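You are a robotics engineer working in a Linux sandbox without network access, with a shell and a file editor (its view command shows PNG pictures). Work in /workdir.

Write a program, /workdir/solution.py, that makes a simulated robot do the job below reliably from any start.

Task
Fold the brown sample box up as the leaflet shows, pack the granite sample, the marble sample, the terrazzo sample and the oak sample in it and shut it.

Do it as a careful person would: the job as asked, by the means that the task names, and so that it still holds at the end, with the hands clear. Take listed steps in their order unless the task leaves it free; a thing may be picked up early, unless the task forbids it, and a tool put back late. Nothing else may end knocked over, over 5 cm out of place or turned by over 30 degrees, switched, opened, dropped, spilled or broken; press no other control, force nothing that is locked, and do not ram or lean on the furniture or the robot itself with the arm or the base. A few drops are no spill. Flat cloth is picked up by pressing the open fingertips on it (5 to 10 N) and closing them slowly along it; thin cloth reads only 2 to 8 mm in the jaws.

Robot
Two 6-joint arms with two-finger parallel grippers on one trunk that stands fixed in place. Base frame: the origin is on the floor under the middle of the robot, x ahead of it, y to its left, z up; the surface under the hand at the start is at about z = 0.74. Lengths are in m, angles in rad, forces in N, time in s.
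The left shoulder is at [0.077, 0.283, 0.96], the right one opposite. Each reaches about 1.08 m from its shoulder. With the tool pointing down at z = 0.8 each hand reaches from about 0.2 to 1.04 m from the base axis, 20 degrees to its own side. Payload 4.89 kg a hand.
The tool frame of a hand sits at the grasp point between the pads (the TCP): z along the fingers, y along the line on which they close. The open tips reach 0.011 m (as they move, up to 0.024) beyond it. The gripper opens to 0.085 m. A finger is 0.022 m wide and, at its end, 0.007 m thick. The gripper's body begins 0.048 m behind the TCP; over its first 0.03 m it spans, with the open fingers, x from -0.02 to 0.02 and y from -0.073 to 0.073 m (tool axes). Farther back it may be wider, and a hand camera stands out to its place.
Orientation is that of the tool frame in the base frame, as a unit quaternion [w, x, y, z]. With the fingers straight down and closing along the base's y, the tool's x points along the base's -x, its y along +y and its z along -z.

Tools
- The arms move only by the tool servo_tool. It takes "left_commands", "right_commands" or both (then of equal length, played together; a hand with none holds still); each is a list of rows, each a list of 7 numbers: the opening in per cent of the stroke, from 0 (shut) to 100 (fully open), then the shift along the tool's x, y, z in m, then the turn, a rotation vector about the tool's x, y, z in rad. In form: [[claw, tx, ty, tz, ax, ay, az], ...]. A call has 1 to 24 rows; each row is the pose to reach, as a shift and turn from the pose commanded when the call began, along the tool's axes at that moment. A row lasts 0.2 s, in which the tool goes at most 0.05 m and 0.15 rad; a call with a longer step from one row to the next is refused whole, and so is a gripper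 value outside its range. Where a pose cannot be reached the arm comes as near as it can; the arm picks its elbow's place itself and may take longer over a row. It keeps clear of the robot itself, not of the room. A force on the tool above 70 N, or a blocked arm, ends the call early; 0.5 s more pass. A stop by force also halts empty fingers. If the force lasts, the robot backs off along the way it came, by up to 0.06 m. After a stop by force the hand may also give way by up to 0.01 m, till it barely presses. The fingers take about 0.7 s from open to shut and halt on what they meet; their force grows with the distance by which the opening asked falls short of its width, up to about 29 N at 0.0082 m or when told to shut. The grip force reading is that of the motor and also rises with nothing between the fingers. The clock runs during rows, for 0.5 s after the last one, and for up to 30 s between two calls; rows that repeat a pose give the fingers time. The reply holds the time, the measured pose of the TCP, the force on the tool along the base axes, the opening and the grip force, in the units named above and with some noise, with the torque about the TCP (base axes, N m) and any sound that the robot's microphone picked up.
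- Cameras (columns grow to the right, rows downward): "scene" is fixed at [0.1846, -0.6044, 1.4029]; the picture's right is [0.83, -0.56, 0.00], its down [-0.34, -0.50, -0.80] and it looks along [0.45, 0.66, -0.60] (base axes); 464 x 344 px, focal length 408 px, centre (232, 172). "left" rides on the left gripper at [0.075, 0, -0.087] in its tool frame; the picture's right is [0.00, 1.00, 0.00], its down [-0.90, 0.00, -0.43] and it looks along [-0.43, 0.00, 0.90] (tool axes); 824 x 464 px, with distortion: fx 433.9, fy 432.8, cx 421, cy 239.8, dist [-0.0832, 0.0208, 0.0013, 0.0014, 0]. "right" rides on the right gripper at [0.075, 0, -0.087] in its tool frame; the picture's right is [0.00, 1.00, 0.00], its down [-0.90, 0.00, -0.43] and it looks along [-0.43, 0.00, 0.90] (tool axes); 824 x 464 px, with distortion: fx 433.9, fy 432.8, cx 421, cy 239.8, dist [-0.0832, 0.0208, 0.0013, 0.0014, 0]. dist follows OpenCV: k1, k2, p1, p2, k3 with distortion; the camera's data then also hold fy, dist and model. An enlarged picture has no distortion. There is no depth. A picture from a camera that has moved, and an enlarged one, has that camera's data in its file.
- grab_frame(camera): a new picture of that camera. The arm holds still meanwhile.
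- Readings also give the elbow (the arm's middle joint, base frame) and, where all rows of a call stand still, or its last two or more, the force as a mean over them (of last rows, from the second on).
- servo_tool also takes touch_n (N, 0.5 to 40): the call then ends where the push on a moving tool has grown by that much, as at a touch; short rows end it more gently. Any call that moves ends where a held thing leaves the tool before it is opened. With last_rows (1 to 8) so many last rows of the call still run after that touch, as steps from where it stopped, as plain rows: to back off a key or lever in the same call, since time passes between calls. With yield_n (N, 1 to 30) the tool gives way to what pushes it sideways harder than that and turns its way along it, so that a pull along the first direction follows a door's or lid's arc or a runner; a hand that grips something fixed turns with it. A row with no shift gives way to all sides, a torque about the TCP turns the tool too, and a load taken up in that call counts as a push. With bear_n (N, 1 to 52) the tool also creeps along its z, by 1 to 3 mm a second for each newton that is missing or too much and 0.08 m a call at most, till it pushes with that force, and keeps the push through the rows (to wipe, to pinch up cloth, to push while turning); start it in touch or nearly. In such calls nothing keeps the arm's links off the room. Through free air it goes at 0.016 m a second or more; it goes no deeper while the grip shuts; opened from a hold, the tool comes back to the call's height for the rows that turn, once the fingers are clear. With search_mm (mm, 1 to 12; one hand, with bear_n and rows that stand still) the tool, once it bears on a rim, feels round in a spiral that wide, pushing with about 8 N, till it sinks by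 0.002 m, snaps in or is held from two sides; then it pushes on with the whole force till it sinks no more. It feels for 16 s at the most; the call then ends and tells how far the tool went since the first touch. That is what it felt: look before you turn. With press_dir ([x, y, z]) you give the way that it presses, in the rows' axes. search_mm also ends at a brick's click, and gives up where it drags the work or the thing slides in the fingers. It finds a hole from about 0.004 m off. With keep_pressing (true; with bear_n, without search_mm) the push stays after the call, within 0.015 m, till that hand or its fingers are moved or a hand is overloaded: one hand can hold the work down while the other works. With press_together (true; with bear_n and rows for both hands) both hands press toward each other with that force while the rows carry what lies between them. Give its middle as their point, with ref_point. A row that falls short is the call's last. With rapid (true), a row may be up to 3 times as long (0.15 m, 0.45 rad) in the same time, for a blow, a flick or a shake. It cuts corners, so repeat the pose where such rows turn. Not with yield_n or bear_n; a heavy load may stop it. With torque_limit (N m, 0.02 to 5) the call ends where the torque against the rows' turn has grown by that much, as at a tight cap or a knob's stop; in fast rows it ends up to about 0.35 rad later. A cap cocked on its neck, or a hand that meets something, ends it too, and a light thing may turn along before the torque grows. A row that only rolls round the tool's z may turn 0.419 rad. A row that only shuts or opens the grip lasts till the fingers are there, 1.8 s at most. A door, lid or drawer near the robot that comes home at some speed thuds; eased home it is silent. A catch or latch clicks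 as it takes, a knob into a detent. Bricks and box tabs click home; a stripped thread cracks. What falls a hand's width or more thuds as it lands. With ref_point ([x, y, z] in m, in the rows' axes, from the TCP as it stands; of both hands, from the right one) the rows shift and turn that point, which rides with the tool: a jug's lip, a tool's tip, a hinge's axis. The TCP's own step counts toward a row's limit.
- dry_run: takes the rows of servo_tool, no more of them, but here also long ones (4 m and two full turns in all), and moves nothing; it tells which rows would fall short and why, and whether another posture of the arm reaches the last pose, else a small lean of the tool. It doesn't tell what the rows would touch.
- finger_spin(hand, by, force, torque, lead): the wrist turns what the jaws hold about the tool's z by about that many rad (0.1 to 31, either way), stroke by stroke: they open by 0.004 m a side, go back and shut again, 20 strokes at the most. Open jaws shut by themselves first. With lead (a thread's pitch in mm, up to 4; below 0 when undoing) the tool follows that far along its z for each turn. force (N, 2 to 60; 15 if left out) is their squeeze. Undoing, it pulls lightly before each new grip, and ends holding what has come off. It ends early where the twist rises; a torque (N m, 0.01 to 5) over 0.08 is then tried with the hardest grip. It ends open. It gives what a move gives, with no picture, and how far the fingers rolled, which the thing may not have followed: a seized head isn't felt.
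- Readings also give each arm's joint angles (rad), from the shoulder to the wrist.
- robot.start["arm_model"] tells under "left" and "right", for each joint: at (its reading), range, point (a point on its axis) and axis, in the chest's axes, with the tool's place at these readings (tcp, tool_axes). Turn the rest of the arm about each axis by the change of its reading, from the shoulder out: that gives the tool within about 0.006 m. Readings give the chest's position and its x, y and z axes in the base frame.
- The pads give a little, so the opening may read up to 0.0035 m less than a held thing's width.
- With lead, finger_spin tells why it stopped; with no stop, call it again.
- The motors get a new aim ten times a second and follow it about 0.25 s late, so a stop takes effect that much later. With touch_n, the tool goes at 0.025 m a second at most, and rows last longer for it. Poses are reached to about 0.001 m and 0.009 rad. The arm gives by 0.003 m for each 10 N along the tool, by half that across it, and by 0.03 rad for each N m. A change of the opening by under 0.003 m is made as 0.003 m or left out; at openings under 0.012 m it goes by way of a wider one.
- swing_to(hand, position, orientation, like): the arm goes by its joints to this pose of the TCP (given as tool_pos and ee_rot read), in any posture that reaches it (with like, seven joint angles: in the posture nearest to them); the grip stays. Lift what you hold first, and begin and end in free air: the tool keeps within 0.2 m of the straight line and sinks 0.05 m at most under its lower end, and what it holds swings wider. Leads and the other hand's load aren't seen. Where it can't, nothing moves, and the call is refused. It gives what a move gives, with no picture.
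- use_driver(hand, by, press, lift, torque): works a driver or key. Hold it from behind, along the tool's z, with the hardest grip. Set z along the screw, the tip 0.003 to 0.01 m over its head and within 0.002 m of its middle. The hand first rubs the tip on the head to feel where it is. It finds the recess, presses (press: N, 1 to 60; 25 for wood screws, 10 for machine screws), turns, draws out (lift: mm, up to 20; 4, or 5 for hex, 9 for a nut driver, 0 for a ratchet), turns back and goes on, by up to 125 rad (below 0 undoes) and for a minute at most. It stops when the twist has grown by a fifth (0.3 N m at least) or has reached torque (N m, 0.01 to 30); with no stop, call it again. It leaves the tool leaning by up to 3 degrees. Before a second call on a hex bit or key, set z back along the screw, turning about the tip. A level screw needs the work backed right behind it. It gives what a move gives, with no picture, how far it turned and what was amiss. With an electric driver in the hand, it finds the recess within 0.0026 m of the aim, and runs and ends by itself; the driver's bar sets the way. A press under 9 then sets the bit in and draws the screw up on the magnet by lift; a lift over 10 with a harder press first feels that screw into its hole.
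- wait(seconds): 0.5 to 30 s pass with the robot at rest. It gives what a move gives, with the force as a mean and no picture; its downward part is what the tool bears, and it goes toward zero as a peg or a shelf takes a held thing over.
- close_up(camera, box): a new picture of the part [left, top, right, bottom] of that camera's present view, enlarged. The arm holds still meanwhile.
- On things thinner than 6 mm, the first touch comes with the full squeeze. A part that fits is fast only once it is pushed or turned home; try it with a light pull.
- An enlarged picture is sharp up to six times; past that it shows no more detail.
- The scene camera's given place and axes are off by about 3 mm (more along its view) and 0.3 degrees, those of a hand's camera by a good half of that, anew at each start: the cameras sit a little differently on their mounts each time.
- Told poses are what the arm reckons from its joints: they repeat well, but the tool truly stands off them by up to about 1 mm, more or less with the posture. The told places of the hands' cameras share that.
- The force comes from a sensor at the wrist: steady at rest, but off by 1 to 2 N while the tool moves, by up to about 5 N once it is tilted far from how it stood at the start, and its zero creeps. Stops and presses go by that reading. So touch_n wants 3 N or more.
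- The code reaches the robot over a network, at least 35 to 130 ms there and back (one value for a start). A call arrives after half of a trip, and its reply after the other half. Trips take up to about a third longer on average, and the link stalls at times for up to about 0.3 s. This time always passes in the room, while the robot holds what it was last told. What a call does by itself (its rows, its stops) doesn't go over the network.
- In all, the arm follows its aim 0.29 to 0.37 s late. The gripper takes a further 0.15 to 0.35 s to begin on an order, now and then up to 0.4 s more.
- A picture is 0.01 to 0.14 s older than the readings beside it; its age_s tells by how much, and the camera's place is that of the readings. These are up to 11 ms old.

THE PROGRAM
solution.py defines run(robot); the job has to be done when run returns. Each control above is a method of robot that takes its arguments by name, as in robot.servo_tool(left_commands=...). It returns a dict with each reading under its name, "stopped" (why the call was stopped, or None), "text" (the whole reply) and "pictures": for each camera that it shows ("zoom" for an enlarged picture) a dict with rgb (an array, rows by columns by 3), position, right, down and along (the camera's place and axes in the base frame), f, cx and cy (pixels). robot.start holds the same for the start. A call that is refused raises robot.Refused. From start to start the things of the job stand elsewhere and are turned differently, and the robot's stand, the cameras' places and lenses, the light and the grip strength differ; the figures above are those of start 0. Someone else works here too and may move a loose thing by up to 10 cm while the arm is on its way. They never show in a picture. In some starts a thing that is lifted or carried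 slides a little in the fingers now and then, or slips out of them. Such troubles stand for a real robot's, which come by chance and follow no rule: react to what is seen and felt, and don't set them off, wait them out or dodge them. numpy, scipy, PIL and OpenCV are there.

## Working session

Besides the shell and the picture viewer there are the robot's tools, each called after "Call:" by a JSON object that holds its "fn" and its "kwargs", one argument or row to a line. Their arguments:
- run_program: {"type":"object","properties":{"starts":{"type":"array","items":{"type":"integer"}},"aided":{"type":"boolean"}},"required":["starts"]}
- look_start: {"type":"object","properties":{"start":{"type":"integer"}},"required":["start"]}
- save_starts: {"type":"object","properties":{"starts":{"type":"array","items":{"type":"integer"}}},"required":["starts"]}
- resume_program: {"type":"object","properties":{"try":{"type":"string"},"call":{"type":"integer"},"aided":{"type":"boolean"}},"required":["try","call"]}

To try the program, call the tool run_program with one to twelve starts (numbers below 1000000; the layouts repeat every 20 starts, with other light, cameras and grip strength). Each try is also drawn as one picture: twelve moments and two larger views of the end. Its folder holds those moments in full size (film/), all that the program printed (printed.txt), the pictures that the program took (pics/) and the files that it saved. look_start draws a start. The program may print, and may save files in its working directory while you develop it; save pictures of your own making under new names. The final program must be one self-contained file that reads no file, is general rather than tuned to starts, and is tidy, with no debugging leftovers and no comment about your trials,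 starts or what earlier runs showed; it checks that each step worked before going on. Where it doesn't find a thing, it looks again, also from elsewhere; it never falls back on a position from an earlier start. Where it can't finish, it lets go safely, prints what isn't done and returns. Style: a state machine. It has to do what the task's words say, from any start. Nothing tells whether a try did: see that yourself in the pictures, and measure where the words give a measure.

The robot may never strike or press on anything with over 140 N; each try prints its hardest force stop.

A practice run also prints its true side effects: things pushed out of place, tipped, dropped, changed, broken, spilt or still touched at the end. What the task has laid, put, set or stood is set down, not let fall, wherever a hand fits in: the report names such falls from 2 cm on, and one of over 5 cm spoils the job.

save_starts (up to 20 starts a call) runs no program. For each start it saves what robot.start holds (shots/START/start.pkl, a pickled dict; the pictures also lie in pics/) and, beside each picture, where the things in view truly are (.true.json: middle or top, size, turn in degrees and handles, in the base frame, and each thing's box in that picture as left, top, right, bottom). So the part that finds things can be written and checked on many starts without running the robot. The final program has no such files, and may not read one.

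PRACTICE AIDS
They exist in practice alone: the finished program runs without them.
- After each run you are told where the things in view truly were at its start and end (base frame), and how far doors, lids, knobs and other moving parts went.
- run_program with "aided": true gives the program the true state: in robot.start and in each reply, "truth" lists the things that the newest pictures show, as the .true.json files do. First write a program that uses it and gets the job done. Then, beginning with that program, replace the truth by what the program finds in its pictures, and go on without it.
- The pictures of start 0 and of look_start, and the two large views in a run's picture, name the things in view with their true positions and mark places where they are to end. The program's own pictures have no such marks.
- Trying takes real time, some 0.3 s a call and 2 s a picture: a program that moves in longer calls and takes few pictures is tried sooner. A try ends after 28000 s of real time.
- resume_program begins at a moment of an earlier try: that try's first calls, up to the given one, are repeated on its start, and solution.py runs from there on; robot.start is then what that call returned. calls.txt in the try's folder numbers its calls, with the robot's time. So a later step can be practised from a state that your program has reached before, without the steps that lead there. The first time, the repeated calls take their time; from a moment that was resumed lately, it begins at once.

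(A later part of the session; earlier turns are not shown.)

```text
truly, at the end (base frame, m): brown sample box middle [0.506, 0.031, 0.741], turned -18.0 degrees; brown sample box wall top middle [0.481, -0.049, 0.79], turned to 93.1 degrees (shut 90.0, open 0.0); brown sample box left front ear middle [0.421, -0.03, 0.766], turned to 89.6 degrees (shut 90.0, open 0.0); brown sample box left back ear middle [0.47, 0.13, 0.766], turned to 89.5 degrees (shut 90.0, open 0.0); brown sample box lid flap middle [0.483, -0.041, 0.77], turned to 88.3 degrees (shut 90.0, open 0.0); brown sample box back wall middle [0.533, 0.114, 0.766], turned to 88.6 degrees (shut 90.0, open 0.0); brown sample box front wall middle [0.48, -0.052, 0.766], turned to 89.4 degrees (shut 90.0, open 0.0); brown sample box lid middle [0.508, 0.037, 0.79], turned to 91.5 degrees (shut 90.0, open 0.0); brown sample box inner wall middle [0.482, -0.045, 0.766], turned to 86.1 degrees (shut 90.0, open 0.0); brown sample box left lid wing middle [0.423, 0.06, 0.771], turned to 87.8 degrees (shut 90.0, open 0.0); brown sample box left side middle [0.419, 0.059, 0.766], turned to 89.6 degrees (shut 90.0, open 0.0); brown sample box right lid wing middle [0.591, 0.007, 0.771], turned to 87.8 degrees (shut 90.0, open 0.0); brown sample box right side middle [0.594, 0.003, 0.766], turned to 89.5 degrees (shut 90.0, open 0.0)
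truly, parts that move: brown sample box lid flap turns from 90 (shut) to 0 (open) degrees: 0 at the start, 0 to 107.1 on the way, 88.3 at the end; brown sample box lid turns from 90 (shut) to 0 (open) degrees: 0 at the start, -0.9 to 91.5 on the way, 91.5 at the end; brown sample box right front ear turns from 90 (shut) to 0 (open) degrees: -0 at the start, -0 to 154.7 on the way, 89.6 at the end; brown sample box right lid wing turns from 90 (shut) to 0 (open) degrees: 0 at the start, -0.1 to 107.3 on the way, 87.8 at the end; brown sample box left lid wing turns from 90 (shut) to 0 (open) degrees: 0 at the start, -0.6 to 107.5 on the way, 87.8 at the end; brown sample box inner wall turns from 90 (shut) to 0 (open) degrees: 0 at the start, 0 to 122.1 on the way, 86.1 at the end; brown sample box wall top turns from 90 (shut) to 0 (open) degrees: -0 at the start, -0 to 95 on the way, 93.1 at the end; brown sample box right side turns from 90 (shut) to 0 (open) degrees: 0 at the start, 0 to 132.6 on the way, 89.5 at the end
snags 0 end t 839.7 Rfe=90 Lfe=90 Lbe=90 F=89 T=93 I=86 B=89 Lid=92 Fl=88 Lw=88

start 223: the program ran to its end; ended at 886 s after 449 calls; force stops 0; side effects: none; picture: runs/057_start223/film.png
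truly, at the start (base frame, m): brown sample box middle [0.555, 0.065, 0.741], turned -13.0 degrees; granite sample middle [0.776, 0.363, 0.75], turned -61.0 degrees; brown sample box inside top [0.556, 0.067, 0.743], turned -13.0 degrees; marble sample middle [0.596, 0.53, 0.75], turned -4.0 degrees; terrazzo sample middle [0.517, -0.255, 0.75], turned 79.0 degrees; oak sample middle [0.748, -0.045, 0.75], turned 151.0 degrees; brown sample box left lid wing middle [0.5, 0.303, 0.741], turned to 0.0 degrees (shut 90.0, open 0.0); brown sample box lid flap middle [0.625, 0.376, 0.741], turned to 0.0 degrees (shut 90.0, open 0.0); brown sample box lid middle [0.603, 0.277, 0.741], turned to 0.0 degrees (shut 90.0, open 0.0); brown sample box inner wall middle [0.519, -0.097, 0.741], turned to -0.0 degrees (shut 90.0, open 0.0); brown sample box wall top middle [0.525, -0.071, 0.741], turned to -0.0 degrees (shut 90.0, open 0.0); brown sample box right front ear middle [0.644, -0.07, 0.741], turned to -0.0 degrees (shut 90.0, open 0.0); brown sample box front wall middle [0.531, -0.043, 0.741], turned to -0.0 degrees (shut 90.0, open 0.0); brown sample box left back ear middle [0.466, 0.199, 0.741], turned to 0.0 degrees (shut 90.0, open 0.0); brown sample box back wall middle [0.58, 0.174, 0.741], turned to -0.0 degrees (shut 90.0, open 0.0); brown sample box right lid wing middle [0.707, 0.257, 0.741], turned to 0.0 degrees (shut 90.0, open 0.0)
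truly, at the end (base frame, m): brown sample box middle [0.564, 0.061, 0.741], turned -12.0 degrees; brown sample box wall top middle [0.546, -0.021, 0.79], turned to 91.4 degrees (shut 90.0, open 0.0); brown sample box left back ear middle [0.519, 0.156, 0.766], turned to 89.4 degrees (shut 90.0, open 0.0); brown sample box left front ear middle [0.485, -0.007, 0.766], turned to 89.6 degrees (shut 90.0, open 0.0); brown sample box lid flap middle [0.548, -0.012, 0.771], turned to 87.1 degrees (shut 90.0, open 0.0); brown sample box lid middle [0.566, 0.068, 0.791], turned to 92.5 degrees (shut 90.0, open 0.0); brown sample box back wall middle [0.583, 0.147, 0.766], turned to 87.4 degrees (shut 90.0, open 0.0); brown sample box front wall middle [0.546, -0.024, 0.766], turned to 89.4 degrees (shut 90.0, open 0.0); brown sample box inner wall middle [0.547, -0.017, 0.766], turned to 87.7 degrees (shut 90.0, open 0.0); brown sample box left lid wing middle [0.479, 0.083, 0.772], turned to 87.7 degrees (shut 90.0, open 0.0); brown sample box left side middle [0.474, 0.08, 0.766], turned to 89.3 degrees (shut 90.0, open 0.0); brown sample box right lid wing middle [0.651, 0.046, 0.772], turned to 87.7 degrees (shut 90.0, open 0.0); brown sample box right side middle [0.654, 0.042, 0.766], turned to 89.3 degrees (shut 90.0, open 0.0)
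truly, parts that move: brown sample box left lid wing turns from 90 (shut) to 0 (open) degrees: 0 at the start, 0 to 107.6 on the way, 87.7 at the end; brown sample box lid flap turns from 90 (shut) to 0 (open) degrees: 0 at the start, 0 to 105.8 on the way, 87.1 at the end; brown sample box lid turns from 90 (shut) to 0 (open) degrees: 0 at the start, -0.9 to 92.5 on the way, 92.5 at the end; brown sample box inner wall turns from 90 (shut) to 0 (open) degrees: -0 at the start, -0 to 121.2 on the way, 87.7 at the end; brown sample box wall top turns from 90 (shut) to 0 (open) degrees: -0 at the start, -0 to 93.3 on the way, 91.4 at the end; brown sample box right front ear turns from 90 (shut) to 0 (open) degrees: -0 at the start, -0 to 152.6 on the way, 89.6 at the end; brown sample box front wall turns from 90 (shut) to 0 (open) degrees: -0 at the start, -0.2 to 90.9 on the way, 89.4 at the end; brown sample box left back ear turns from 90 (shut) to 0 (open) degrees: 0 at the start, -0.2 to 151.6 on the way, 89.4 at the end
snags 0 end t 885.4 Lfe=90 Rbe=89 Lbe=89 F=89 T=91 I=88 B=87 Lid=92 Fl=87 Lw=88

start 224: the program ran to its end; ended at 886 s after 458 calls; force stops 0; side effects: none; picture: runs/057_start224/film.png
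truly, at the start (base frame, m): brown sample box middle [0.533, -0.074, 0.741], turned 17.0 degrees; granite sample middle [0.545, 0.325, 0.75], turned 66.0 degrees; brown sample box inside top [0.533, -0.072, 0.743], turned 17.0 degrees; marble sample middle [0.665, 0.159, 0.75], turned 11.0 degrees; terrazzo sample middle [0.471, -0.412, 0.75], turned 117.0 degrees; oak sample middle [0.648, -0.331, 0.75], turned -75.0 degrees; brown sample box right lid wing middle [0.568, 0.168, 0.741], turned to 0.0 degrees (shut 90.0, open 0.0); brown sample box left front ear middle [0.456, -0.216, 0.741], turned to -0.0 degrees (shut 90.0, open 0.0); brown sample box inner wall middle [0.583, -0.233, 0.741], turned to -0.0 degrees (shut 90.0, open 0.0); brown sample box right back ear middle [0.611, 0.066, 0.741], turned to 0.0 degrees (shut 90.0, open 0.0); brown sample box wall top middle [0.575, -0.207, 0.741], turned to -0.0 degrees (shut 90.0, open 0.0); brown sample box front wall middle [0.567, -0.18, 0.741], turned to -0.0 degrees (shut 90.0, open 0.0); brown sample box lid middle [0.468, 0.133, 0.741], turned to 0.0 degrees (shut 90.0, open 0.0); brown sample box back wall middle [0.5, 0.032, 0.741], turned to -0.0 degrees (shut 90.0, open 0.0); leaflet middle [0.843, -0.044, 0.873], turned -83.0 degrees; brown sample box lid flap middle [0.438, 0.23, 0.741], turned to 0.0 degrees (shut 90.0, open 0.0)
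truly, at the end (base frame, m): brown sample box middle [0.544, -0.078, 0.741], turned 18.0 degrees; brown sample box wall top middle [0.569, -0.158, 0.79], turned to 93.1 degrees (shut 90.0, open 0.0); brown sample box left back ear middle [0.457, -0.018, 0.766], turned to 89.6 degrees (shut 90.0, open 0.0); brown sample box left front ear middle [0.509, -0.177, 0.766], turned to 89.6 degrees (shut 90.0, open 0.0); brown sample box lid flap middle [0.567, -0.151, 0.771], turned to 89.6 degrees (shut 90.0, open 0.0); brown sample box back wall middle [0.517, 0.004, 0.766], turned to 89.5 degrees (shut 90.0, open 0.0); brown sample box front wall middle [0.57, -0.161, 0.766], turned to 89.4 degrees (shut 90.0, open 0.0); brown sample box lid middle [0.542, -0.073, 0.791], turned to 90.4 degrees (shut 90.0, open 0.0); brown sample box inner wall middle [0.568, -0.154, 0.766], turned to 86.0 degrees (shut 90.0, open 0.0); brown sample box left lid wing middle [0.459, -0.103, 0.772], turned to 87.8 degrees (shut 90.0, open 0.0); brown sample box left side middle [0.456, -0.106, 0.766], turned to 89.7 degrees (shut 90.0, open 0.0); brown sample box right side middle [0.631, -0.051, 0.766], turned to 89.5 degrees (shut 90.0, open 0.0); leaflet middle [0.843, -0.044, 0.873], turned -83.0 degrees
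truly, parts that move: brown sample box right lid wing turns from 90 (shut) to 0 (open) degrees: 0 at the start, 0 to 108.1 on the way, 87.8 at the end; brown sample box left front ear turns from 90 (shut) to 0 (open) degrees: -0 at the start, -0.1 to 151.8 on the way, 89.6 at the end; brown sample box inner wall turns from 90 (shut) to 0 (open) degrees: -0 at the start, -0 to 121.9 on the way, 86 at the end; brown sample box right back ear turns from 90 (shut) to 0 (open) degrees: 0 at the start, -0.1 to 151.6 on the way, 89.8 at the end; brown sample box wall top turns from 90 (shut) to 0 (open) degrees: -0 at the start, -0 to 95 on the way, 93.1 at the end; brown sample box front wall turns from 90 (shut) to 0 (open) degrees: -0 at the start, -0.2 to 90.7 on the way, 89.4 at the end; brown sample box lid turns from 90 (shut) to 0 (open) degrees: 0 at the start, -0.8 to 90.4 on the way, 90.4 at the end; brown sample box back wall turns from 90 (shut) to 0 (open) degrees: -0 at the start, -1.5 to 90.5 on the way, 89.5 at the end
snags 0 end t 886.1 Rfe=90 Lfe=90 Lbe=90 F=89 T=93 I=86 B=90 Lid=90 Fl=90 Lw=88

start 231: the program ran to its end; ended at 905 s after 447 calls; force stops 0; side effects: none; picture: runs/057_start231/film.png
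truly, at the start (base frame, m): brown sample box middle [0.602, -0.043, 0.741], turned 25.0 degrees; granite sample middle [0.832, 0.128, 0.75], turned 149.0 degrees; brown sample box inside top [0.601, -0.041, 0.743], turned 25.0 degrees; marble sample middle [0.685, 0.328, 0.75], turned -36.0 degrees; terrazzo sample middle [0.54, -0.33, 0.75], turned 140.0 degrees; oak sample middle [0.728, -0.366, 0.75], turned -82.0 degrees; brown sample box left front ear middle [0.545, -0.194, 0.741], turned to -0.0 degrees (shut 90.0, open 0.0); brown sample box inner wall middle [0.673, -0.194, 0.741], turned to -0.0 degrees (shut 90.0, open 0.0); brown sample box right lid wing middle [0.605, 0.202, 0.741], turned to 0.0 degrees (shut 90.0, open 0.0); brown sample box wall top middle [0.661, -0.169, 0.741], turned to -0.0 degrees (shut 90.0, open 0.0); brown sample box front wall middle [0.649, -0.143, 0.741], turned to -0.0 degrees (shut 90.0, open 0.0); brown sample box left side middle [0.497, -0.092, 0.741], turned to 0.0 degrees (shut 90.0, open 0.0); brown sample box right back ear middle [0.66, 0.107, 0.741], turned to 0.0 degrees (shut 90.0, open 0.0); brown sample box lid middle [0.51, 0.154, 0.741], turned to -0.0 degrees (shut 90.0, open 0.0); brown sample box lid flap middle [0.467, 0.246, 0.741], turned to 0.0 degrees (shut 90.0, open 0.0); brown sample box back wall middle [0.555, 0.058, 0.741], turned to -0.0 degrees (shut 90.0, open 0.0)
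truly, at the end (base frame, m): brown sample box middle [0.613, -0.046, 0.741], turned 24.0 degrees; brown sample box wall top middle [0.647, -0.122, 0.79], turned to 93.2 degrees (shut 90.0, open 0.0); brown sample box left back ear middle [0.52, 0.004, 0.766], turned to 89.7 degrees (shut 90.0, open 0.0); brown sample box left front ear middle [0.59, -0.148, 0.766], turned to 89.6 degrees (shut 90.0, open 0.0); brown sample box lid flap middle [0.644, -0.115, 0.771], turned to 88.9 degrees (shut 90.0, open 0.0); brown sample box lid middle [0.61, -0.041, 0.791], turned to 91.0 degrees (shut 90.0, open 0.0); brown sample box back wall middle [0.577, 0.033, 0.766], turned to 88.9 degrees (shut 90.0, open 0.0); brown sample box front wall middle [0.648, -0.125, 0.766], turned to 89.4 degrees (shut 90.0, open 0.0); brown sample box inner wall middle [0.645, -0.119, 0.766], turned to 86.0 degrees (shut 90.0, open 0.0); brown sample box left lid wing middle [0.532, -0.08, 0.772], turned to 87.8 degrees (shut 90.0, open 0.0); brown sample box left side middle [0.529, -0.084, 0.766], turned to 89.6 degrees (shut 90.0, open 0.0); brown sample box right lid wing middle [0.692, -0.008, 0.772], turned to 87.8 degrees (shut 90.0, open 0.0); brown sample box right side middle [0.697, -0.009, 0.766], turned to 89.5 degrees (shut 90.0, open 0.0)
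truly, parts that move: brown sample box left front ear turns from 90 (shut) to 0 (open) degrees: -0 at the start, -0 to 150.9 on the way, 89.6 at the end; brown sample box inner wall turns from 90 (shut) to 0 (open) degrees: -0 at the start, -0 to 121.3 on the way, 86 at the end; brown sample box right lid wing turns from 90 (shut) to 0 (open) degrees: 0 at the start, -0.3 to 107.7 on the way, 87.8 at the end; brown sample box wall top turns from 90 (shut) to 0 (open) degrees: -0 at the start, -0 to 95 on the way, 93.2 at the end; brown sample box front wall turns from 90 (shut) to 0 (open) degrees: -0 at the start, -0.2 to 90.8 on the way, 89.4 at the end; brown sample box left side turns from 90 (shut) to 0 (open) degrees: 0 at the start, 0 to 132.8 on the way, 89.6 at the end; brown sample box right back ear turns from 90 (shut) to 0 (open) degrees: 0 at the start, -0.3 to 151.9 on the way, 89.5 at the end; brown sample box lid turns from 90 (shut) to 0 (open) degrees: -0 at the start, -0.9 to 91 on the way, 91 at the end
snags 0 end t 905.0 Lfe=90 Rbe=90 Lbe=90 F=89 T=93 I=86 B=89 Lid=91 Fl=89 Lw=88

start 234: the program ran to its end; ended at 843 s after 454 calls; force stops 0; side effects: none; picture: runs/057_start234/film.png
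truly, at the start (base frame, m): brown sample box middle [0.559, -0.06, 0.741], turned -166.0 degrees; granite sample middle [0.629, 0.382, 0.75], turned 55.0 degrees; brown sample box inside top [0.559, -0.062, 0.743], turned -166.0 degrees; marble sample middle [0.842, 0.247, 0.75], turned -103.0 degrees; terrazzo sample middle [0.652, -0.485, 0.75], turned 113.0 degrees; oak sample middle [0.799, -0.125, 0.75], turned -113.0 degrees; brown sample box lid flap middle [0.633, -0.37, 0.741], turned to 0.0 degrees (shut 90.0, open 0.0); brown sample box lid middle [0.61, -0.271, 0.741], turned to 0.0 degrees (shut 90.0, open 0.0); brown sample box left lid wing middle [0.713, -0.249, 0.741], turned to 0.0 degrees (shut 90.0, open 0.0); brown sample box right lid wing middle [0.507, -0.299, 0.741], turned to 0.0 degrees (shut 90.0, open 0.0); brown sample box left front ear middle [0.645, 0.077, 0.741], turned to -0.0 degrees (shut 90.0, open 0.0); brown sample box inner wall middle [0.519, 0.102, 0.741], turned to 0.0 degrees (shut 90.0, open 0.0); brown sample box back wall middle [0.585, -0.168, 0.741], turned to -0.0 degrees (shut 90.0, open 0.0); brown sample box wall top middle [0.526, 0.075, 0.741], turned to -0.0 degrees (shut 90.0, open 0.0); brown sample box left back ear middle [0.697, -0.14, 0.741], turned to 0.0 degrees (shut 90.0, open 0.0); brown sample box front wall middle [0.532, 0.048, 0.741], turned to -0.0 degrees (shut 90.0, open 0.0)
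truly, at the end (base frame, m): brown sample box middle [0.566, -0.058, 0.741], turned -166.0 degrees; brown sample box wall top middle [0.546, 0.023, 0.79], turned to 92.6 degrees (shut 90.0, open 0.0); brown sample box right front ear middle [0.486, 0.008, 0.766], turned to 89.6 degrees (shut 90.0, open 0.0); brown sample box right back ear middle [0.524, -0.154, 0.766], turned to 89.5 degrees (shut 90.0, open 0.0); brown sample box lid flap middle [0.548, 0.015, 0.77], turned to 87.8 degrees (shut 90.0, open 0.0); brown sample box front wall middle [0.545, 0.026, 0.766], turned to 89.4 degrees (shut 90.0, open 0.0); brown sample box back wall middle [0.587, -0.143, 0.766], turned to 88.1 degrees (shut 90.0, open 0.0); brown sample box lid middle [0.568, -0.064, 0.79], turned to 92.0 degrees (shut 90.0, open 0.0); brown sample box inner wall middle [0.547, 0.019, 0.766], turned to 86.6 degrees (shut 90.0, open 0.0); brown sample box right lid wing middle [0.482, -0.082, 0.771], turned to 87.8 degrees (shut 90.0, open 0.0); brown sample box right side middle [0.477, -0.08, 0.766], turned to 89.6 degrees (shut 90.0, open 0.0); brown sample box left lid wing middle [0.652, -0.04, 0.771], turned to 87.8 degrees (shut 90.0, open 0.0); brown sample box left side middle [0.655, -0.036, 0.766], turned to 89.5 degrees (shut 90.0, open 0.0)
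truly, parts that move: brown sample box lid flap turns from 90 (shut) to 0 (open) degrees: 0 at the start, 0 to 107 on the way, 87.8 at the end; brown sample box lid turns from 90 (shut) to 0 (open) degrees: 0 at the start, -0.9 to 92 on the way, 92 at the end; brown sample box left lid wing turns from 90 (shut) to 0 (open) degrees: 0 at the start, -0.9 to 107.2 on the way, 87.8 at the end; brown sample box right lid wing turns from 90 (shut) to 0 (open) degrees: 0 at the start, 0 to 107.5 on the way, 87.8 at the end; brown sample box left front ear turns from 90 (shut) to 0 (open) degrees: -0 at the start, -0.2 to 152.9 on the way, 89.6 at the end; brown sample box inner wall turns from 90 (shut) to 0 (open) degrees: 0 at the start, 0 to 122.2 on the way, 86.6 at the end; brown sample box back wall turns from 90 (shut) to 0 (open) degrees: -0 at the start, -1.2 to 90.5 on the way, 88.1 at the end; brown sample box wall top turns from 90 (shut) to 0 (open) degrees: -0 at the start, -0 to 94.4 on the way, 92.6 at the end
snags 0 end t 842.7 Rfe=90 Lfe=90 Rbe=90 F=89 T=93 I=87 B=88 Lid=92 Fl=88 Rw=88

start 237: the program ran to its end; ended at 898 s after 463 calls; force stops 0; side effects: none; picture: runs/057_start237/film.png
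truly, at the start (base frame, m): brown sample box middle [0.63, 0.002, 0.741], turned -163.0 degrees; granite sample middle [0.765, 0.195, 0.75], turned 144.0 degrees; brown sample box inside top [0.631, 0.001, 0.743], turned -163.0 degrees; marble sample middle [0.612, 0.372, 0.75], turned -81.0 degrees; terrazzo sample middle [0.89, -0.47, 0.75], turned -19.0 degrees; oak sample middle [0.614, -0.459, 0.75], turned 104.0 degrees; brown sample box lid flap middle [0.721, -0.303, 0.741], turned to 0.0 degrees (shut 90.0, open 0.0); brown sample box lid middle [0.692, -0.206, 0.741], turned to 0.0 degrees (shut 90.0, open 0.0); brown sample box inner wall middle [0.583, 0.162, 0.741], turned to 0.0 degrees (shut 90.0, open 0.0); brown sample box wall top middle [0.591, 0.136, 0.741], turned to -0.0 degrees (shut 90.0, open 0.0); brown sample box right lid wing middle [0.591, -0.239, 0.741], turned to 0.0 degrees (shut 90.0, open 0.0); brown sample box front wall middle [0.599, 0.109, 0.741], turned to -0.0 degrees (shut 90.0, open 0.0); brown sample box left lid wing middle [0.795, -0.179, 0.741], turned to 0.0 degrees (shut 90.0, open 0.0); brown sample box right front ear middle [0.487, 0.077, 0.741], turned to -0.0 degrees (shut 90.0, open 0.0); brown sample box left front ear middle [0.71, 0.143, 0.741], turned to -0.0 degrees (shut 90.0, open 0.0); brown sample box back wall middle [0.662, -0.104, 0.741], turned to -0.0 degrees (shut 90.0, open 0.0)
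truly, at the end (base frame, m): brown sample box middle [0.634, 0.01, 0.741], turned -165.0 degrees; brown sample box wall top middle [0.613, 0.091, 0.79], turned to 92.2 degrees (shut 90.0, open 0.0); brown sample box right front ear middle [0.552, 0.075, 0.766], turned to 89.6 degrees (shut 90.0, open 0.0); brown sample box right back ear middle [0.593, -0.087, 0.766], turned to 89.5 degrees (shut 90.0, open 0.0); brown sample box lid flap middle [0.615, 0.083, 0.771], turned to 88.7 degrees (shut 90.0, open 0.0); brown sample box front wall middle [0.612, 0.094, 0.766], turned to 89.4 degrees (shut 90.0, open 0.0); brown sample box lid middle [0.635, 0.004, 0.791], turned to 91.1 degrees (shut 90.0, open 0.0); brown sample box back wall middle [0.656, -0.074, 0.766], turned to 88.6 degrees (shut 90.0, open 0.0); brown sample box inner wall middle [0.614, 0.087, 0.766], turned to 86.9 degrees (shut 90.0, open 0.0); brown sample box right lid wing middle [0.55, -0.015, 0.772], turned to 87.8 degrees (shut 90.0, open 0.0); brown sample box right side middle [0.545, -0.013, 0.766], turned to 89.7 degrees (shut 90.0, open 0.0); brown sample box left side middle [0.723, 0.033, 0.766], turned to 89.4 degrees (shut 90.0, open 0.0); leaflet middle [0.998, -0.147, 0.873], turned -78.0 degrees
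truly, parts that move: brown sample box lid flap turns from 90 (shut) to 0 (open) degrees: 0 at the start, -0.8 to 106.7 on the way, 88.7 at the end; brown sample box lid turns from 90 (shut) to 0 (open) degrees: 0 at the start, -0.8 to 91.1 on the way, 91.1 at the end; brown sample box inner wall turns from 90 (shut) to 0 (open) degrees: 0 at the start, 0 to 121.5 on the way, 86.9 at the end; brown sample box wall top turns from 90 (shut) to 0 (open) degrees: -0 at the start, -0 to 94.1 on the way, 92.2 at the end; brown sample box right lid wing turns from 90 (shut) to 0 (open) degrees: 0 at the start, 0 to 107.7 on the way, 87.8 at the end; brown sample box front wall turns from 90 (shut) to 0 (open) degrees: -0 at the start, -0.2 to 90.8 on the way, 89.4 at the end; brown sample box left lid wing turns from 90 (shut) to 0 (open) degrees: 0 at the start, -0.5 to 107.3 on the way, 87.7 at the end; brown sample box right front ear turns from 90 (shut) to 0 (open) degrees: -0 at the start, -0 to 152.1 on the way, 89.6 at the end
snags 0 end t 898.0 Rs=90 Rfe=90 Lfe=90 Rbe=90 Lbe=90 F=89 T=92 I=87 B=89 Lid=91 Fl=89 Rw=88

start 239: the program ran to its end; ended at 854 s after 456 calls; force stops 0; side effects: none; picture: runs/057_start239/film.png
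truly, at the start (base frame, m): brown sample box middle [0.548, -0.139, 0.741], turned -24.0 degrees; granite sample middle [0.794, 0.299, 0.75], turned -153.0 degrees; brown sample box inside top [0.548, -0.138, 0.743], turned -24.0 degrees; marble sample middle [0.619, 0.326, 0.75], turned -8.0 degrees; terrazzo sample middle [0.611, -0.545, 0.75], turned 61.0 degrees; oak sample middle [0.75, -0.39, 0.75], turned 137.0 degrees; brown sample box lid flap middle [0.679, 0.151, 0.741], turned to 0.0 degrees (shut 90.0, open 0.0); brown sample box left lid wing middle [0.542, 0.105, 0.741], turned to 0.0 degrees (shut 90.0, open 0.0); brown sample box lid middle [0.638, 0.058, 0.741], turned to 0.0 degrees (shut 90.0, open 0.0); brown sample box inner wall middle [0.479, -0.291, 0.741], turned to -0.0 degrees (shut 90.0, open 0.0); brown sample box wall top middle [0.49, -0.266, 0.741], turned to -0.0 degrees (shut 90.0, open 0.0); brown sample box front wall middle [0.502, -0.241, 0.741], turned to -0.0 degrees (shut 90.0, open 0.0); brown sample box right front ear middle [0.607, -0.29, 0.741], turned to -0.0 degrees (shut 90.0, open 0.0); brown sample box right lid wing middle [0.735, 0.018, 0.741], turned to 0.0 degrees (shut 90.0, open 0.0); leaflet middle [0.873, 0.008, 0.873], turned -99.0 degrees; brown sample box left front ear middle [0.396, -0.194, 0.741], turned to -0.0 degrees (shut 90.0, open 0.0)
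truly, at the end (base frame, m): brown sample box middle [0.558, -0.149, 0.741], turned -23.0 degrees; brown sample box wall top middle [0.525, -0.226, 0.79], turned to 92.9 degrees (shut 90.0, open 0.0); brown sample box left front ear middle [0.467, -0.201, 0.766], turned to 89.6 degrees (shut 90.0, open 0.0); brown sample box left back ear middle [0.532, -0.047, 0.766], turned to 89.5 degrees (shut 90.0, open 0.0); brown sample box lid flap middle [0.528, -0.218, 0.77], turned to 88.4 degrees (shut 90.0, open 0.0); brown sample box back wall middle [0.592, -0.069, 0.766], turned to 88.6 degrees (shut 90.0, open 0.0); brown sample box front wall middle [0.524, -0.229, 0.766], turned to 89.4 degrees (shut 90.0, open 0.0); brown sample box lid middle [0.56, -0.143, 0.79], turned to 91.5 degrees (shut 90.0, open 0.0); brown sample box inner wall middle [0.526, -0.222, 0.766], turned to 86.3 degrees (shut 90.0, open 0.0); brown sample box left lid wing middle [0.478, -0.112, 0.771], turned to 87.8 degrees (shut 90.0, open 0.0); brown sample box left side middle [0.473, -0.113, 0.766], turned to 89.5 degrees (shut 90.0, open 0.0); brown sample box right lid wing middle [0.64, -0.181, 0.771], turned to 87.8 degrees (shut 90.0, open 0.0); brown sample box right side middle [0.642, -0.185, 0.766], turned to 89.8 degrees (shut 90.0, open 0.0); leaflet middle [0.874, 0.007, 0.873], turned -99.0 degrees
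truly, parts that move: brown sample box lid flap turns from 90 (shut) to 0 (open) degrees: 0 at the start, 0 to 106.9 on the way, 88.4 at the end; brown sample box left lid wing turns from 90 (shut) to 0 (open) degrees: 0 at the start, -0.4 to 108.1 on the way, 87.8 at the end; brown sample box lid turns from 90 (shut) to 0 (open) degrees: 0 at the start, -1.7 to 91.5 on the way, 91.5 at the end; brown sample box inner wall turns from 90 (shut) to 0 (open) degrees: -0 at the start, -0 to 123 on the way, 86.3 at the end; brown sample box wall top turns from 90 (shut) to 0 (open) degrees: -0 at the start, -0 to 94.7 on the way, 92.9 at the end; brown sample box front wall turns from 90 (shut) to 0 (open) degrees: -0 at the start, -0.2 to 90.7 on the way, 89.4 at the end; brown sample box right front ear turns from 90 (shut) to 0 (open) degrees: -0 at the start, -0 to 152.7 on the way, 89.6 at the end; brown sample box right lid wing turns from 90 (shut) to 0 (open) degrees: 0 at the start, -1.2 to 107.2 on the way, 87.8 at the end
snags 0 end t 854.2 Rfe=90 Lfe=90 Lbe=90 F=89 T=93 I=86 B=89 Lid=92 Fl=88 Lw=88
```

```bash
cd /workdir; cat dev/sum.sh; dev/sum.sh 057 2>&1 | cut -c1-220 | head -70
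```

```text
#!/bin/bash
# sum.sh RUN [starts]
r=$1; shift
for d in $(if [ $# -gt 0 ]; then for n in $@; do echo runs/${r}_start$n; done; else ls -d runs/${r}_start*; fi); do echo "== $d"; grep -h "^[a-zQ]\|!\|BAD\|LOST" $d/log.txt | grep -v "click, click\|roll_front.*held thing" | cut -c1-300; done
== runs/057_start221
  see017 look q[96 93] box(500 34 -18.2) e[0.9 2.  0.4] fr=36(-6) BAD to=6(+5) in=30(+4)
423 t781 tuck_wings A(107 -34 100)F(-1 -0 0) B(-94 -7 104)F(-1 -0 -2)g39.7 Rs=90 Ls=90 Rfe=90 Lfe=90 Lbe=90 T=93 Lid=61 Fl=62 Rw=87 Lw=88 |-2 -1 !['stopped in row 4 (left hand): the held thing left the tool; the commande
440 t812 tuck_flap A(1 -74 75)F(0 0 -0)g22.9 B(0 98 35)F(-0 3 -0) Rfe=90 Lfe=90 Rbe=90 Lbe=90 F=89 T=93 I=86 B=89 Lid=83 Fl=94 |-2 -2 !['stopped in row 3 (right hand): the held thing left the tool; the commanded pose is 
== runs/057_start222
444 t861 tuck_wings A(107 -34 103)F(0 0 -0) B(-95 -7 106)F(-1 -0 -2)g40.0 Rs=90 Ls=90 Rfe=90 Lfe=90 Lbe=90 T=93 Lid=62 Fl=61 Rw=87 Lw=88 |-1 3 !['stopped in row 4 (left hand): the held thing left the tool; the commanded 
461 t893 tuck_flap A(-0 -75 77)F(0 0 -1)g22.9 B(0 97 36)F(-0 3 -1) Rfe=90 Lfe=90 Rbe=90 Lbe=90 F=89 T=93 I=86 B=89 Lid=83 Fl=94 |-0 -2 !['stopped in row 3 (right hand): the held thing left the tool; the commanded pose is
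== runs/057_start223
== runs/057_start224
444 t857 tuck_flap A(-0 -75 75)F(-1 -0 0)g23.1 B(-0 97 35)F(0 3 -1) Rfe=90 Lfe=90 Rbe=90 Lbe=90 F=89 T=93 I=86 B=90 Lid=82 Fl=95 |-0 -1 !['stopped in row 3 (right hand): the held thing left the tool; the commanded pose i
== runs/057_start225
  see013 look q[88 85] RELOC box(661 69 26.4) e[1.2 1.4 0.1] siF=77 siN=81(+1) feN=88(-1) feF=92(+1) beF=95(+6) BAD beN=88(-0)
437 t867 tuck_flap A(1 -75 77)F(-0 -0 -1)g22.4 B(0 97 35)F(-0 2 0) Rfe=90 Lfe=90 Rbe=90 Lbe=90 F=89 T=93 I=86 B=90 Lid=82 Fl=95 |-1 -2 !['stopped in row 3 (right hand): the held thing left the tool; the commanded pose is
== runs/057_start227
421 t820 tuck_wings A(-106 -33 98)F(-0 0 0) B(94 -7 103)F(-0 0 2)g39.4 Rs=90 Ls=90 Rfe=90 Lfe=90 Rbe=90 T=93 Lid=61 Fl=62 Rw=87 Lw=88 |0 0 !['stopped in row 4 (left hand): the held thing left the tool; the commanded pose
438 t851 tuck_flap A(1 -76 80)F(-0 0 -1)g22.2 B(0 97 35)F(0 3 -1) Rfe=90 Lfe=90 Rbe=90 Lbe=90 F=89 T=93 I=86 B=89 Lid=83 Fl=94 |-1 -2 !['stopped in row 4 (right hand): the held thing left the tool; the commanded pose is 
== runs/057_start231
417 t844 tuck_wings A(-108 -34 102)F(-0 -0 -1) B(96 -7 108)F(-3 1 1)g40.0 Rs=90 Ls=90 Rfe=90 Lfe=90 Rbe=90 T=93 Lid=62 Fl=61 Rw=87 Lw=88 |1 1 !['stopped in row 4 (left hand): the held thing left the tool; the commanded p
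== runs/057_start233
160 t318 pry<raise_front A(0 -205 0)F(-2 -1 5) B(1 36 9)F(0 0 2) Rs=79 Ls=77 Rfe=89 Lfe=90 Rbe=88 Lbe=89 |2 -1 !['stopped in row 5 (right hand): the force on the tool passed its limit at 70 N (the readings are from after
raise_front: stopped in row 5 (right hand): the force on the tool passed its limit at 70 N (the readings are from after the stop); the commanded pose is now the measured one
455 t835 tuck_wings A(-108 -36 104)F(-0 0 -1) B(96 -7 109)F(0 -0 -0)g40.0 Rs=90 Ls=90 Rfe=90 Lfe=90 Rbe=90 T=93 Lid=61 Fl=61 Rw=88 Lw=87 |1 -0 !['stopped in row 4 (left hand): the held thing left the tool; the commanded 
471 t868 tuck_flap A(1 -67 61)F(-0 -2 0)g24.1 B(1 98 35)F(0 2 -0) Rfe=90 Lfe=90 Rbe=90 Lbe=90 F=89 T=93 I=86 B=89 Lid=84 Fl=96 |1 -1 !['stopped in row 12 (right hand): the held thing left the tool; the commanded pose is 
== runs/057_start234
423 t784 tuck_wings A(105 -35 98)F(1 -1 -1) B(-95 -7 101)F(-2 2 -1)g39.6 Rs=90 Ls=90 Rfe=90 Lfe=90 Rbe=90 T=93 Lid=62 Fl=62 Rw=88 Lw=87 |-2 -1 !['stopped in row 4 (right hand): the held thing left the tool; the commanded
440 t814 tuck_flap A(0 -74 75)F(0 0 -1)g22.8 B(0 97 35)F(1 3 -1) Rfe=90 Lfe=90 Rbe=90 Lbe=90 F=89 T=93 I=86 B=90 Lid=83 Fl=95 |-0 -1 !['stopped in row 3 (left hand): the held thing left the tool; the commanded pose is no
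== runs/057_start236
416 t825 tuck_wings A(-106 -36 102)F(1 -0 -1) B(95 -7 105)F(-0 -1 -1)g39.5 Rs=90 Ls=90 Rfe=90 Lfe=90 Rbe=90 T=93 Lid=61 Fl=62 Rw=87 Lw=88 |1 1 !['stopped in row 4 (left hand): the held thing left the tool; the commanded 
433 t858 tuck_flap A(-0 -75 77)F(1 0 0)g22.7 B(1 98 35)F(0 2 -0) Rfe=90 Lfe=90 Rbe=90 Lbe=90 F=89 T=93 I=86 B=90 Lid=83 Fl=95 |-0 -1 !['stopped in row 3 (right hand): the held thing left the tool; the commanded pose is n
== runs/057_start237
432 t838 tuck_wings A(108 -34 101)F(0 -0 1) B(-95 -7 107)F(1 -1 1)g40.0 Rs=90 Ls=89 Rfe=90 Lfe=90 Rbe=90 T=92 Lid=62 Fl=62 Rw=88 Lw=87 |-1 0 !['stopped in row 4 (right hand): the held thing left the tool; the commanded p
449 t870 tuck_flap A(-0 -75 77)F(0 0 -0)g22.0 B(-0 98 34)F(-1 3 0) Rfe=90 Lfe=90 Rbe=90 Lbe=90 F=89 T=92 I=87 B=90 Lid=83 Fl=94 Rw=88 Lw=88 |-0 -1 !['stopped in row 3 (left hand): the held thing left the tool; the comman
== runs/057_start239
425 t796 tuck_wings A(107 -35 104)F(-0 -0 0) B(-96 -8 109)F(-0 -0 0)g40.4 Rs=90 Ls=90 Rfe=90 Lfe=90 Lbe=90 T=93 Lid=61 Fl=62 Rw=88 Lw=87 |-1 -1 !['stopped in row 4 (left hand): the held thing left the tool; the commanded
442 t826 tuck_flap A(0 -75 75)F(-1 0 -1)g23.2 B(-0 98 36)F(-1 3 0) Rfe=90 Lfe=90 Rbe=90 Lbe=90 F=89 T=93 I=86 B=90 Lid=83 Fl=94 |-1 -1 !['stopped in row 3 (right hand): the held thing left the tool; the commanded pose is
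```

```bash
cd /workdir; grep -a "^15[0-9] \|^16[0-9] \|^17[0-9] \|^18[0-5] \|edge" runs/057_start233/log.txt | cut -c1-190; echo; grep -a "pry<raise_front\|bear<pry" runs/057_start221/log.txt | tail -9 | cut -c1-190; grep -a "^160 \|^159 " runs/057_start233/calls.txt | cut -c1-900; cat dev/pry.py
```

```text
  edge 290.0
152 t301 travel<pin B(0 36 76)F(0 1 -1) Rs=79 Ls=77 Rfe=89 Lfe=90 Rbe=88 Lbe=89 |1 -1
153 t304 approach<pin B(0 36 16)F(-0 0 -1) Rs=79 Ls=77 Rfe=89 Lfe=90 Rbe=88 Lbe=89 |1 -1
154 t306 pin<raise_front B(1 36 8)F(-9 4 41) Rs=79 Ls=77 Rfe=89 Lfe=90 Rbe=88 Lbe=89 |1 -1
155 t308 bear<pin B(1 36 8)F(-3 6 49) Rs=79 Ls=77 Rfe=89 Lfe=90 Rbe=88 Lbe=89 |1 -1
156 t309 travel<look B(1 36 8)F(-3 6 49) Rs=79 Ls=77 Rfe=89 Lfe=90 Rbe=88 Lbe=89 |1 -1
158 t313 travel<pry A(-2 -208 61)F(0 -0 -0) B(0 36 8)F(-3 5 49) Rs=79 Ls=77 Rfe=89 Lfe=90 Rbe=88 Lbe=89 |1 -1
159 t316 approach<pry A(-1 -208 7)F(0 0 0) B(0 36 8)F(-3 5 49) Rs=79 Ls=77 Rfe=89 Lfe=90 Rbe=88 Lbe=89 |1 -1
160 t318 pry<raise_front A(0 -205 0)F(-2 -1 5) B(1 36 9)F(0 0 2) Rs=79 Ls=77 Rfe=89 Lfe=90 Rbe=88 Lbe=89 |2 -1 !['stopped in row 5 (right hand): the force on the tool passed its limit at 70 
161 t319 ease_off<back_off A(0 -205 0)F(0 -2 3) B(1 36 9)F(0 -1 4) Rs=79 Ls=77 Rfe=89 Lfe=90 Rbe=88 Lbe=89 |2 -1
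162 t321 back_off<back_off A(0 -206 0)F(-1 -2 3) B(-1 66 59)F(-0 -0 0) Rs=79 Ls=77 Rfe=89 Lfe=90 Rbe=88 Lbe=89 |2 -1
163 t322 ease_off<back_off A(0 -206 0)F(-0 -2 3) B(-1 66 59)F(-0 -0 0) Rs=79 Ls=77 Rfe=89 Lfe=90 Rbe=88 Lbe=89 |2 -1
164 t323 back_off<back_off A(-0 -205 60)F(-0 -1 -1) B(-1 66 59)F(-1 -0 0) Rs=79 Ls=77 Rfe=89 Lfe=90 Rbe=88 Lbe=89 |2 -1
166 t327 travel<look Ls=77 Rfe=89 Lfe=90 Rbe=88 Lbe=89 |2 -1
171 t334 travel<pin B(8 35 75)F(0 0 1) Rs=79 Ls=77 Rfe=89 Lfe=90 Rbe=88 Lbe=89 |1 -1
172 t337 approach<pin B(8 35 15)F(-0 1 0) Rs=79 Ls=77 Rfe=89 Lfe=90 Rbe=88 Lbe=89 |1 -1
173 t339 pin<raise_front B(8 36 8)F(-10 1 43) Rs=79 Ls=77 Rfe=89 Lfe=90 Rbe=88 Lbe=89 |1 -1
174 t340 bear<pin B(8 35 8)F(-3 5 48) Rs=79 Ls=77 Rfe=89 Lfe=90 Rbe=88 Lbe=89 |1 -1
175 t341 bear<pin B(8 35 8)F(-2 8 51) Rs=79 Ls=77 Rfe=89 Lfe=90 Rbe=88 Lbe=89 |1 -1
176 t343 travel<look B(8 35 8)F(-2 8 51) Rs=79 Ls=77 Rfe=89 Lfe=90 Rbe=88 Lbe=89 |1 -1
178 t347 travel<pry A(15 -207 60)F(-0 -1 -1) B(7 36 8)F(0 7 50) Rs=79 Ls=77 Rfe=89 Lfe=90 Rbe=88 Lbe=89 |1 -1
179 t350 approach<pry A(15 -207 7)F(-0 -1 -0) B(7 35 8)F(0 7 51) Rs=79 Ls=77 Rfe=88 Lfe=90 Rbe=88 Lbe=89 |1 -1
180 t351 pry<raise_front A(15 -206 0)F(-2 -1 7) B(8 35 8)F(0 7 50) Rs=79 Ls=77 Rfe=88 Lfe=90 Rbe=88 Lbe=89 |1 -1
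181 t352 bear<pry A(15 -206 0)F(-2 0 2) B(8 35 8)F(0 7 50) Rs=79 Ls=77 Rfe=88 Lfe=90 Rbe=88 Lbe=89 |1 -1
182 t354 bear<pry A(15 -206 0)F(-2 -0 5) B(7 35 8)F(0 6 50) Rs=79 Ls=77 Rfe=88 Lfe=90 Rbe=88 Lbe=89 |1 -1
183 t356 pry<raise_front A(14 -201 0)F(-2 -27 8) B(8 35 8)F(0 8 50) Rs=79 Ls=77 Rfe=88 Lfe=90 Rbe=88 Lbe=89 |1 -1
184 t357 bear<pry A(14 -201 0)F(-4 -24 8) B(8 36 8)F(1 8 50) Rs=79 Ls=77 Rfe=88 Lfe=90 Rbe=88 Lbe=89 |1 -1
185 t362 pry<raise_front A(15 -198 18)F(-1 -23 4) B(7 36 8)F(0 10 50) Rs=79 Ls=77 Rfe=88 Lfe=90 Rbe=88 Lbe=89 T=10 I=11 |1 -1

40 t68 bear<pry A(151 -31 0)F(22 -0 2) B(1 16 8)F(-9 1 51)  |0 -1
66 t120 bear<pry A(-0 -17 8)F(7 -1 50) B(-156 31 0)F(-3 0 7) Rs=77 |-1 -3
67 t122 bear<pry A(-0 -17 8)F(8 -1 50) B(-156 30 0)F(1 0 4) Rs=77 |-1 -3
69 t124 bear<pry A(-0 -17 8)F(8 -1 49) B(-151 30 0)F(-24 -1 10) Rs=77 |-1 -3
162 t324 pry<raise_front A(0 -206 0)F(-1 -1 4) B(-0 35 8)F(0 7 51) Rs=78 Ls=79 Rfe=91 Lfe=88 Rbe=88 Lbe=88 |-0 -2
163 t326 pry<raise_front A(0 -202 0)F(-1 -26 9) B(-0 35 8)F(0 8 51) Rs=78 Ls=79 Rfe=91 Lfe=88 Rbe=88 Lbe=88 |-0 -2
164 t332 pry<raise_front A(0 -198 18)F(-0 -24 5) B(-0 36 8)F(-0 10 50) Rs=78 Ls=79 Rfe=91 Lfe=88 Rbe=88 Lbe=88 T=10 I=11 |-1 -1
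165 t335 pry<raise_front A(0 -193 28)F(-0 -23 11) B(-0 36 8)F(0 10 50) Rs=78 Ls=79 Rfe=91 Lfe=88 Rbe=88 Lbe=88 T=14 I=22 |-1 -1
166 t337 pry<raise_front A(0 -176 41)F(-1 -12 15) B(-0 36 8)F(0 10 50) Rs=78 Ls=79 Rfe=91 Lfe=88 Rbe=88 Lbe=88 T=7 I=57 |-1 -1
159 316.1 s servo_tool
160 317.9 s servo_tool
import re,glob,sys
for f in sorted(glob.glob('runs/0[3-9]*/log.txt')):
    L=open(f).read().split('\n')
    for i,l in enumerate(L):
        if 'approach<pry' in l:
            k='A' if re.search(r'A\(\S+ \S+ [0-9]\)',l) and abs(float(re.search(r'A\((\S+)',l)[1]))+abs(float(re.search(r'A\(\S+ (\S+)',l)[1]))>120 else 'B'
            o=[]
            for m in L[i:i+9]:
                if 'pry' not in m.split(' ')[2 if m[:1].isdigit() else 0] and 'slipped' not in m and 'stopped' not in m: break
                g=re.search(k+r'\(([^)]*)\)F\(([^)]*)\)',m)
                o.append(('b' if 'bear' in m else '')+'(%s)F(%s)'%(g[1],g[2]) if g else 'XXX')
            if o and (o[0].startswith('(-1') ) and len(sys.argv)<2 or len(sys.argv)>1 and o and re.match(sys.argv[1],o[0]): print(f.split('/')[1].replace('start',''),k,' '.join(o[1:]))
```

```bash
cd /workdir; for f in $(grep -al "passed its limit" runs/0[3-5]*/log.txt); do echo "== $f"; grep -a -B1 "^[0-9].*passed its limit" $f | cut -c1-260; done; ls runs/057_start233 | head; grep -a -i "force" runs/057_start233/printed.txt | head
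```

```text
== runs/033_start10/log.txt
228 t452 insist<roll_front A(1 -69 47)F(-10 24 62)g13.2 B(1 35 8)F(1 -4 42) Rs=92 Ls=92 Rfe=108 Lfe=110 Rbe=89 Lbe=89 F=67 T=35 I=86 |0 0
229 t453 insist<roll_front A(2 -66 49)F(-1 -2 6) B(1 35 9)F(-3 0 6) Rs=92 Ls=92 Rfe=101 Lfe=108 Rbe=89 Lbe=89 F=65 T=35 I=86 |0 0 !['stopped in row 2 (right hand): the force on the tool passed its limit at 71 N (the readings are from after the stop); the comma
--
253 t496 insist<roll_front A(1 -72 48)F(-10 17 65)g13.2 B(1 35 8)F(3 -1 43) Rs=92 Ls=92 Rfe=110 Lfe=111 Rbe=89 Lbe=89 F=64 T=33 I=88 |1 -1
254 t497 insist<roll_front A(2 -69 49)F(-2 0 6)g2.4 B(2 34 9)F(-2 -1 4) Rs=91 Ls=92 Rfe=104 Lfe=107 Rbe=89 Lbe=89 F=64 T=33 I=88 |1 -1 !['stopped in row 1 (right hand): the force on the tool passed its limit at 71 N (the readings are from after the stop); the 
== runs/033_start6/log.txt
78 t141 pry<raise_sides A(-156 -30 0)F(-2 1 6) B(-0 16 8)F(5 2 43) Rs=4 Ls=78 |0 0
79 t142 pry<raise_sides A(-152 -31 0)F(-0 1 1) B(-0 15 8)F(-0 2 5) Rs=4 Ls=78 |-1 -1 !['stopped in row 4 (left hand): the force on the tool passed its limit at 70 N (the readings are from after the stop); the commanded pose is now the measured one']
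== runs/034_start15/log.txt
212 t447 roll_front A(-42 -71 48)F(-8 14 66)g18.7 B(2 35 7)F(6 -2 42) Rs=92 Ls=92 Rfe=110 Lfe=106 Rbe=88 Lbe=89 F=68 T=36 I=85 |2 -0
213 t448 roll_front A(-40 -70 49)F(-1 -1 8)g8.4 B(3 35 8)F(-4 0 6) Rs=92 Ls=91 Rfe=107 Lfe=102 Rbe=88 Lbe=89 F=65 T=36 I=85 |3 -1 !['stopped in row 3 (right hand): the force on the tool passed its limit at 74 N (the readings are from after the stop); the comma
== runs/034_start6/log.txt
212 t436 roll_front A(-44 -73 46)F(-13 18 62)g30.7 B(1 35 8)F(1 -4 37) Rs=92 Ls=92 Rfe=110 Lfe=110 Rbe=90 Lbe=88 F=66 T=40 I=81 |0 0
213 t437 roll_front A(-43 -74 49)F(-2 -0 11)g18.4 B(1 35 9)F(-1 2 5) Rs=92 Ls=92 Rfe=109 Lfe=109 Rbe=90 Lbe=88 F=65 T=38 I=83 |1 -1 !['stopped in row 3 (left hand): the force on the tool passed its limit at 79 N (the readings are from after the stop); the comm
--
237 t482 roll_front A(-44 -74 47)F(-11 16 66)g30.7 B(-1 35 8)F(2 -3 40) Rs=91 Ls=91 Rfe=107 Lfe=107 Rbe=90 Lbe=88 F=62 T=28 I=93 |0 0
238 t483 roll_front A(-43 -76 51)F(-5 1 11)g16.8 B(-1 35 8)F(-2 3 7) Rs=91 Ls=91 Rfe=106 Lfe=106 Rbe=90 Lbe=88 F=61 T=33 I=88 |0 0 !['stopped in row 2 (left hand): the force on the tool passed its limit at 80 N (the readings are from after the stop); the comma
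== runs/036_start113/log.txt
57 t117 bear<pry A(-156 -30 -0)F(-0 -0 4) B(-1 15 7)F(4 2 53) Rs=78 |0 -2
58 t118 pry<raise_sides A(-151 -30 -0)F(-1 0 2) B(-1 15 8)F(-0 0 5) Rs=78 |0 -2 !['stopped in row 4 (right hand): the force on the tool passed its limit at 70 N (the readings are from after the stop); the commanded pose is now the measured one']
== runs/047_start193/log.txt
62 t133 bear<pry A(-157 -30 0)F(1 -1 5) B(-0 15 8)F(5 2 54) Rs=78 |1 -1
63 t134 pry<raise_sides A(-153 -29 -0)F(-0 -0 0) B(-0 16 8)F(-2 2 4) Rs=78 |1 0 !['stopped in row 4 (right hand): the force on the tool passed its limit at 70 N (the readings are from after the stop); the commanded pose is now the measured one']
== runs/050_start193/log.txt
4 t135 probe A(-155 -29 0)F(0 -0 0) B(-1 16 8)F(1 -2 3) Rs=78 |0 0 !['stopped in row 3 (right hand): the force on the tool passed its limit at 70 N (the readings are from after the stop); the commanded pose is now the measured one']
== runs/053_start193/log.txt
51 t212 probe A(-158 -30 -0)F(0 -1 5) B(-2 16 8)F(6 -1 42) Rs=78 |-1 -0
52 t213 probe A(-153 -29 0)F(0 -0 0) B(-2 16 8)F(-1 1 5) Rs=78 |-1 1 !['stopped in row 4 (right hand): the force on the tool passed its limit at 70 N (the readings are from after the stop); the commanded pose is now the measured one']
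--
61 t225 probe A(-158 -29 0)F(-1 -1 6) B(-2 16 8)F(7 -1 42) Rs=78 |-1 -0
62 t226 probe A(-156 -29 0)F(-0 -0 0) B(-3 17 9)F(-0 0 5) Rs=78 |-1 1 !['stopped in row 3 (right hand): the force on the tool passed its limit at 70 N (the readings are from after the stop); the commanded pose is now the measured one']
--
77 t247 probe A(-158 -29 0)F(-2 -0 6) B(-3 17 8)F(5 -0 42) Rs=78 |-1 1
78 t249 probe A(-154 -29 0)F(-0 1 1) B(-3 17 8)F(-0 0 4) Rs=78 |-1 1 !['stopped in row 4 (right hand): the force on the tool passed its limit at 70 N (the readings are from after the stop); the commanded pose is now the measured one']
== runs/054_start193/log.txt
8 t140 probe A(-158 -29 0)F(-4 -1 11) B(-2 16 8)F(9 -2 50) Rs=78 |-1 -0
9 t141 probe A(-153 -29 -0)F(1 -1 2) B(-1 16 8)F(0 -1 3) Rs=78 |0 0 !['stopped in row 5 (right hand): the force on the tool passed its limit at 70 N (the readings are from after the stop); the commanded pose is now the measured one']
--
24 t164 probe A(-158 -30 0)F(-1 -1 6) B(-1 16 8)F(3 -0 50) Rs=78 |0 0
25 t166 probe A(-153 -29 -0)F(0 0 1) B(-2 17 8)F(-1 0 6) Rs=78 |-0 1 !['stopped in row 4 (right hand): the force on the tool passed its limit at 70 N (the readings are from after the stop); the commanded pose is now the measured one']
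--
40 t189 probe A(-158 -30 0)F(-2 -0 6) B(-2 16 8)F(6 -0 49) Rs=78 |-0 1
41 t191 probe A(-152 -29 0)F(-2 1 1) B(-2 17 9)F(0 1 5) Rs=78 |-0 1 !['stopped in row 5 (right hand): the force on the tool passed its limit at 70 N (the readings are from after the stop); the commanded pose is now the measured one']
--
47 t198 bear<probe A(-158 -29 5)F(0 0 -0) B(-2 17 8)F(4 -0 48) Rs=78 |0 0
48 t200 probe A(-158 -30 0)F(-1 1 1) B(-2 17 9)F(-1 0 6) Rs=78 |0 0 !['stopped in row 4 (right hand): the force on the tool passed its limit at 70 N (the readings are from after the stop); the commanded pose is now the measured one']
== runs/057_start233/log.txt
159 t316 approach<pry A(-1 -208 7)F(0 0 0) B(0 36 8)F(-3 5 49) Rs=79 Ls=77 Rfe=89 Lfe=90 Rbe=88 Lbe=89 |1 -1
160 t318 pry<raise_front A(0 -205 0)F(-2 -1 5) B(1 36 9)F(0 0 2) Rs=79 Ls=77 Rfe=89 Lfe=90 Rbe=88 Lbe=89 |2 -1 !['stopped in row 5 (right hand): the force on the tool passed its limit at 70 N (the readings are from after the stop); the commanded pose is now th
calls.txt
film
film.png
log.txt
look001.pkl
look002.pkl
look003.pkl
look004.pkl
look005.pkl
look006.pkl
```

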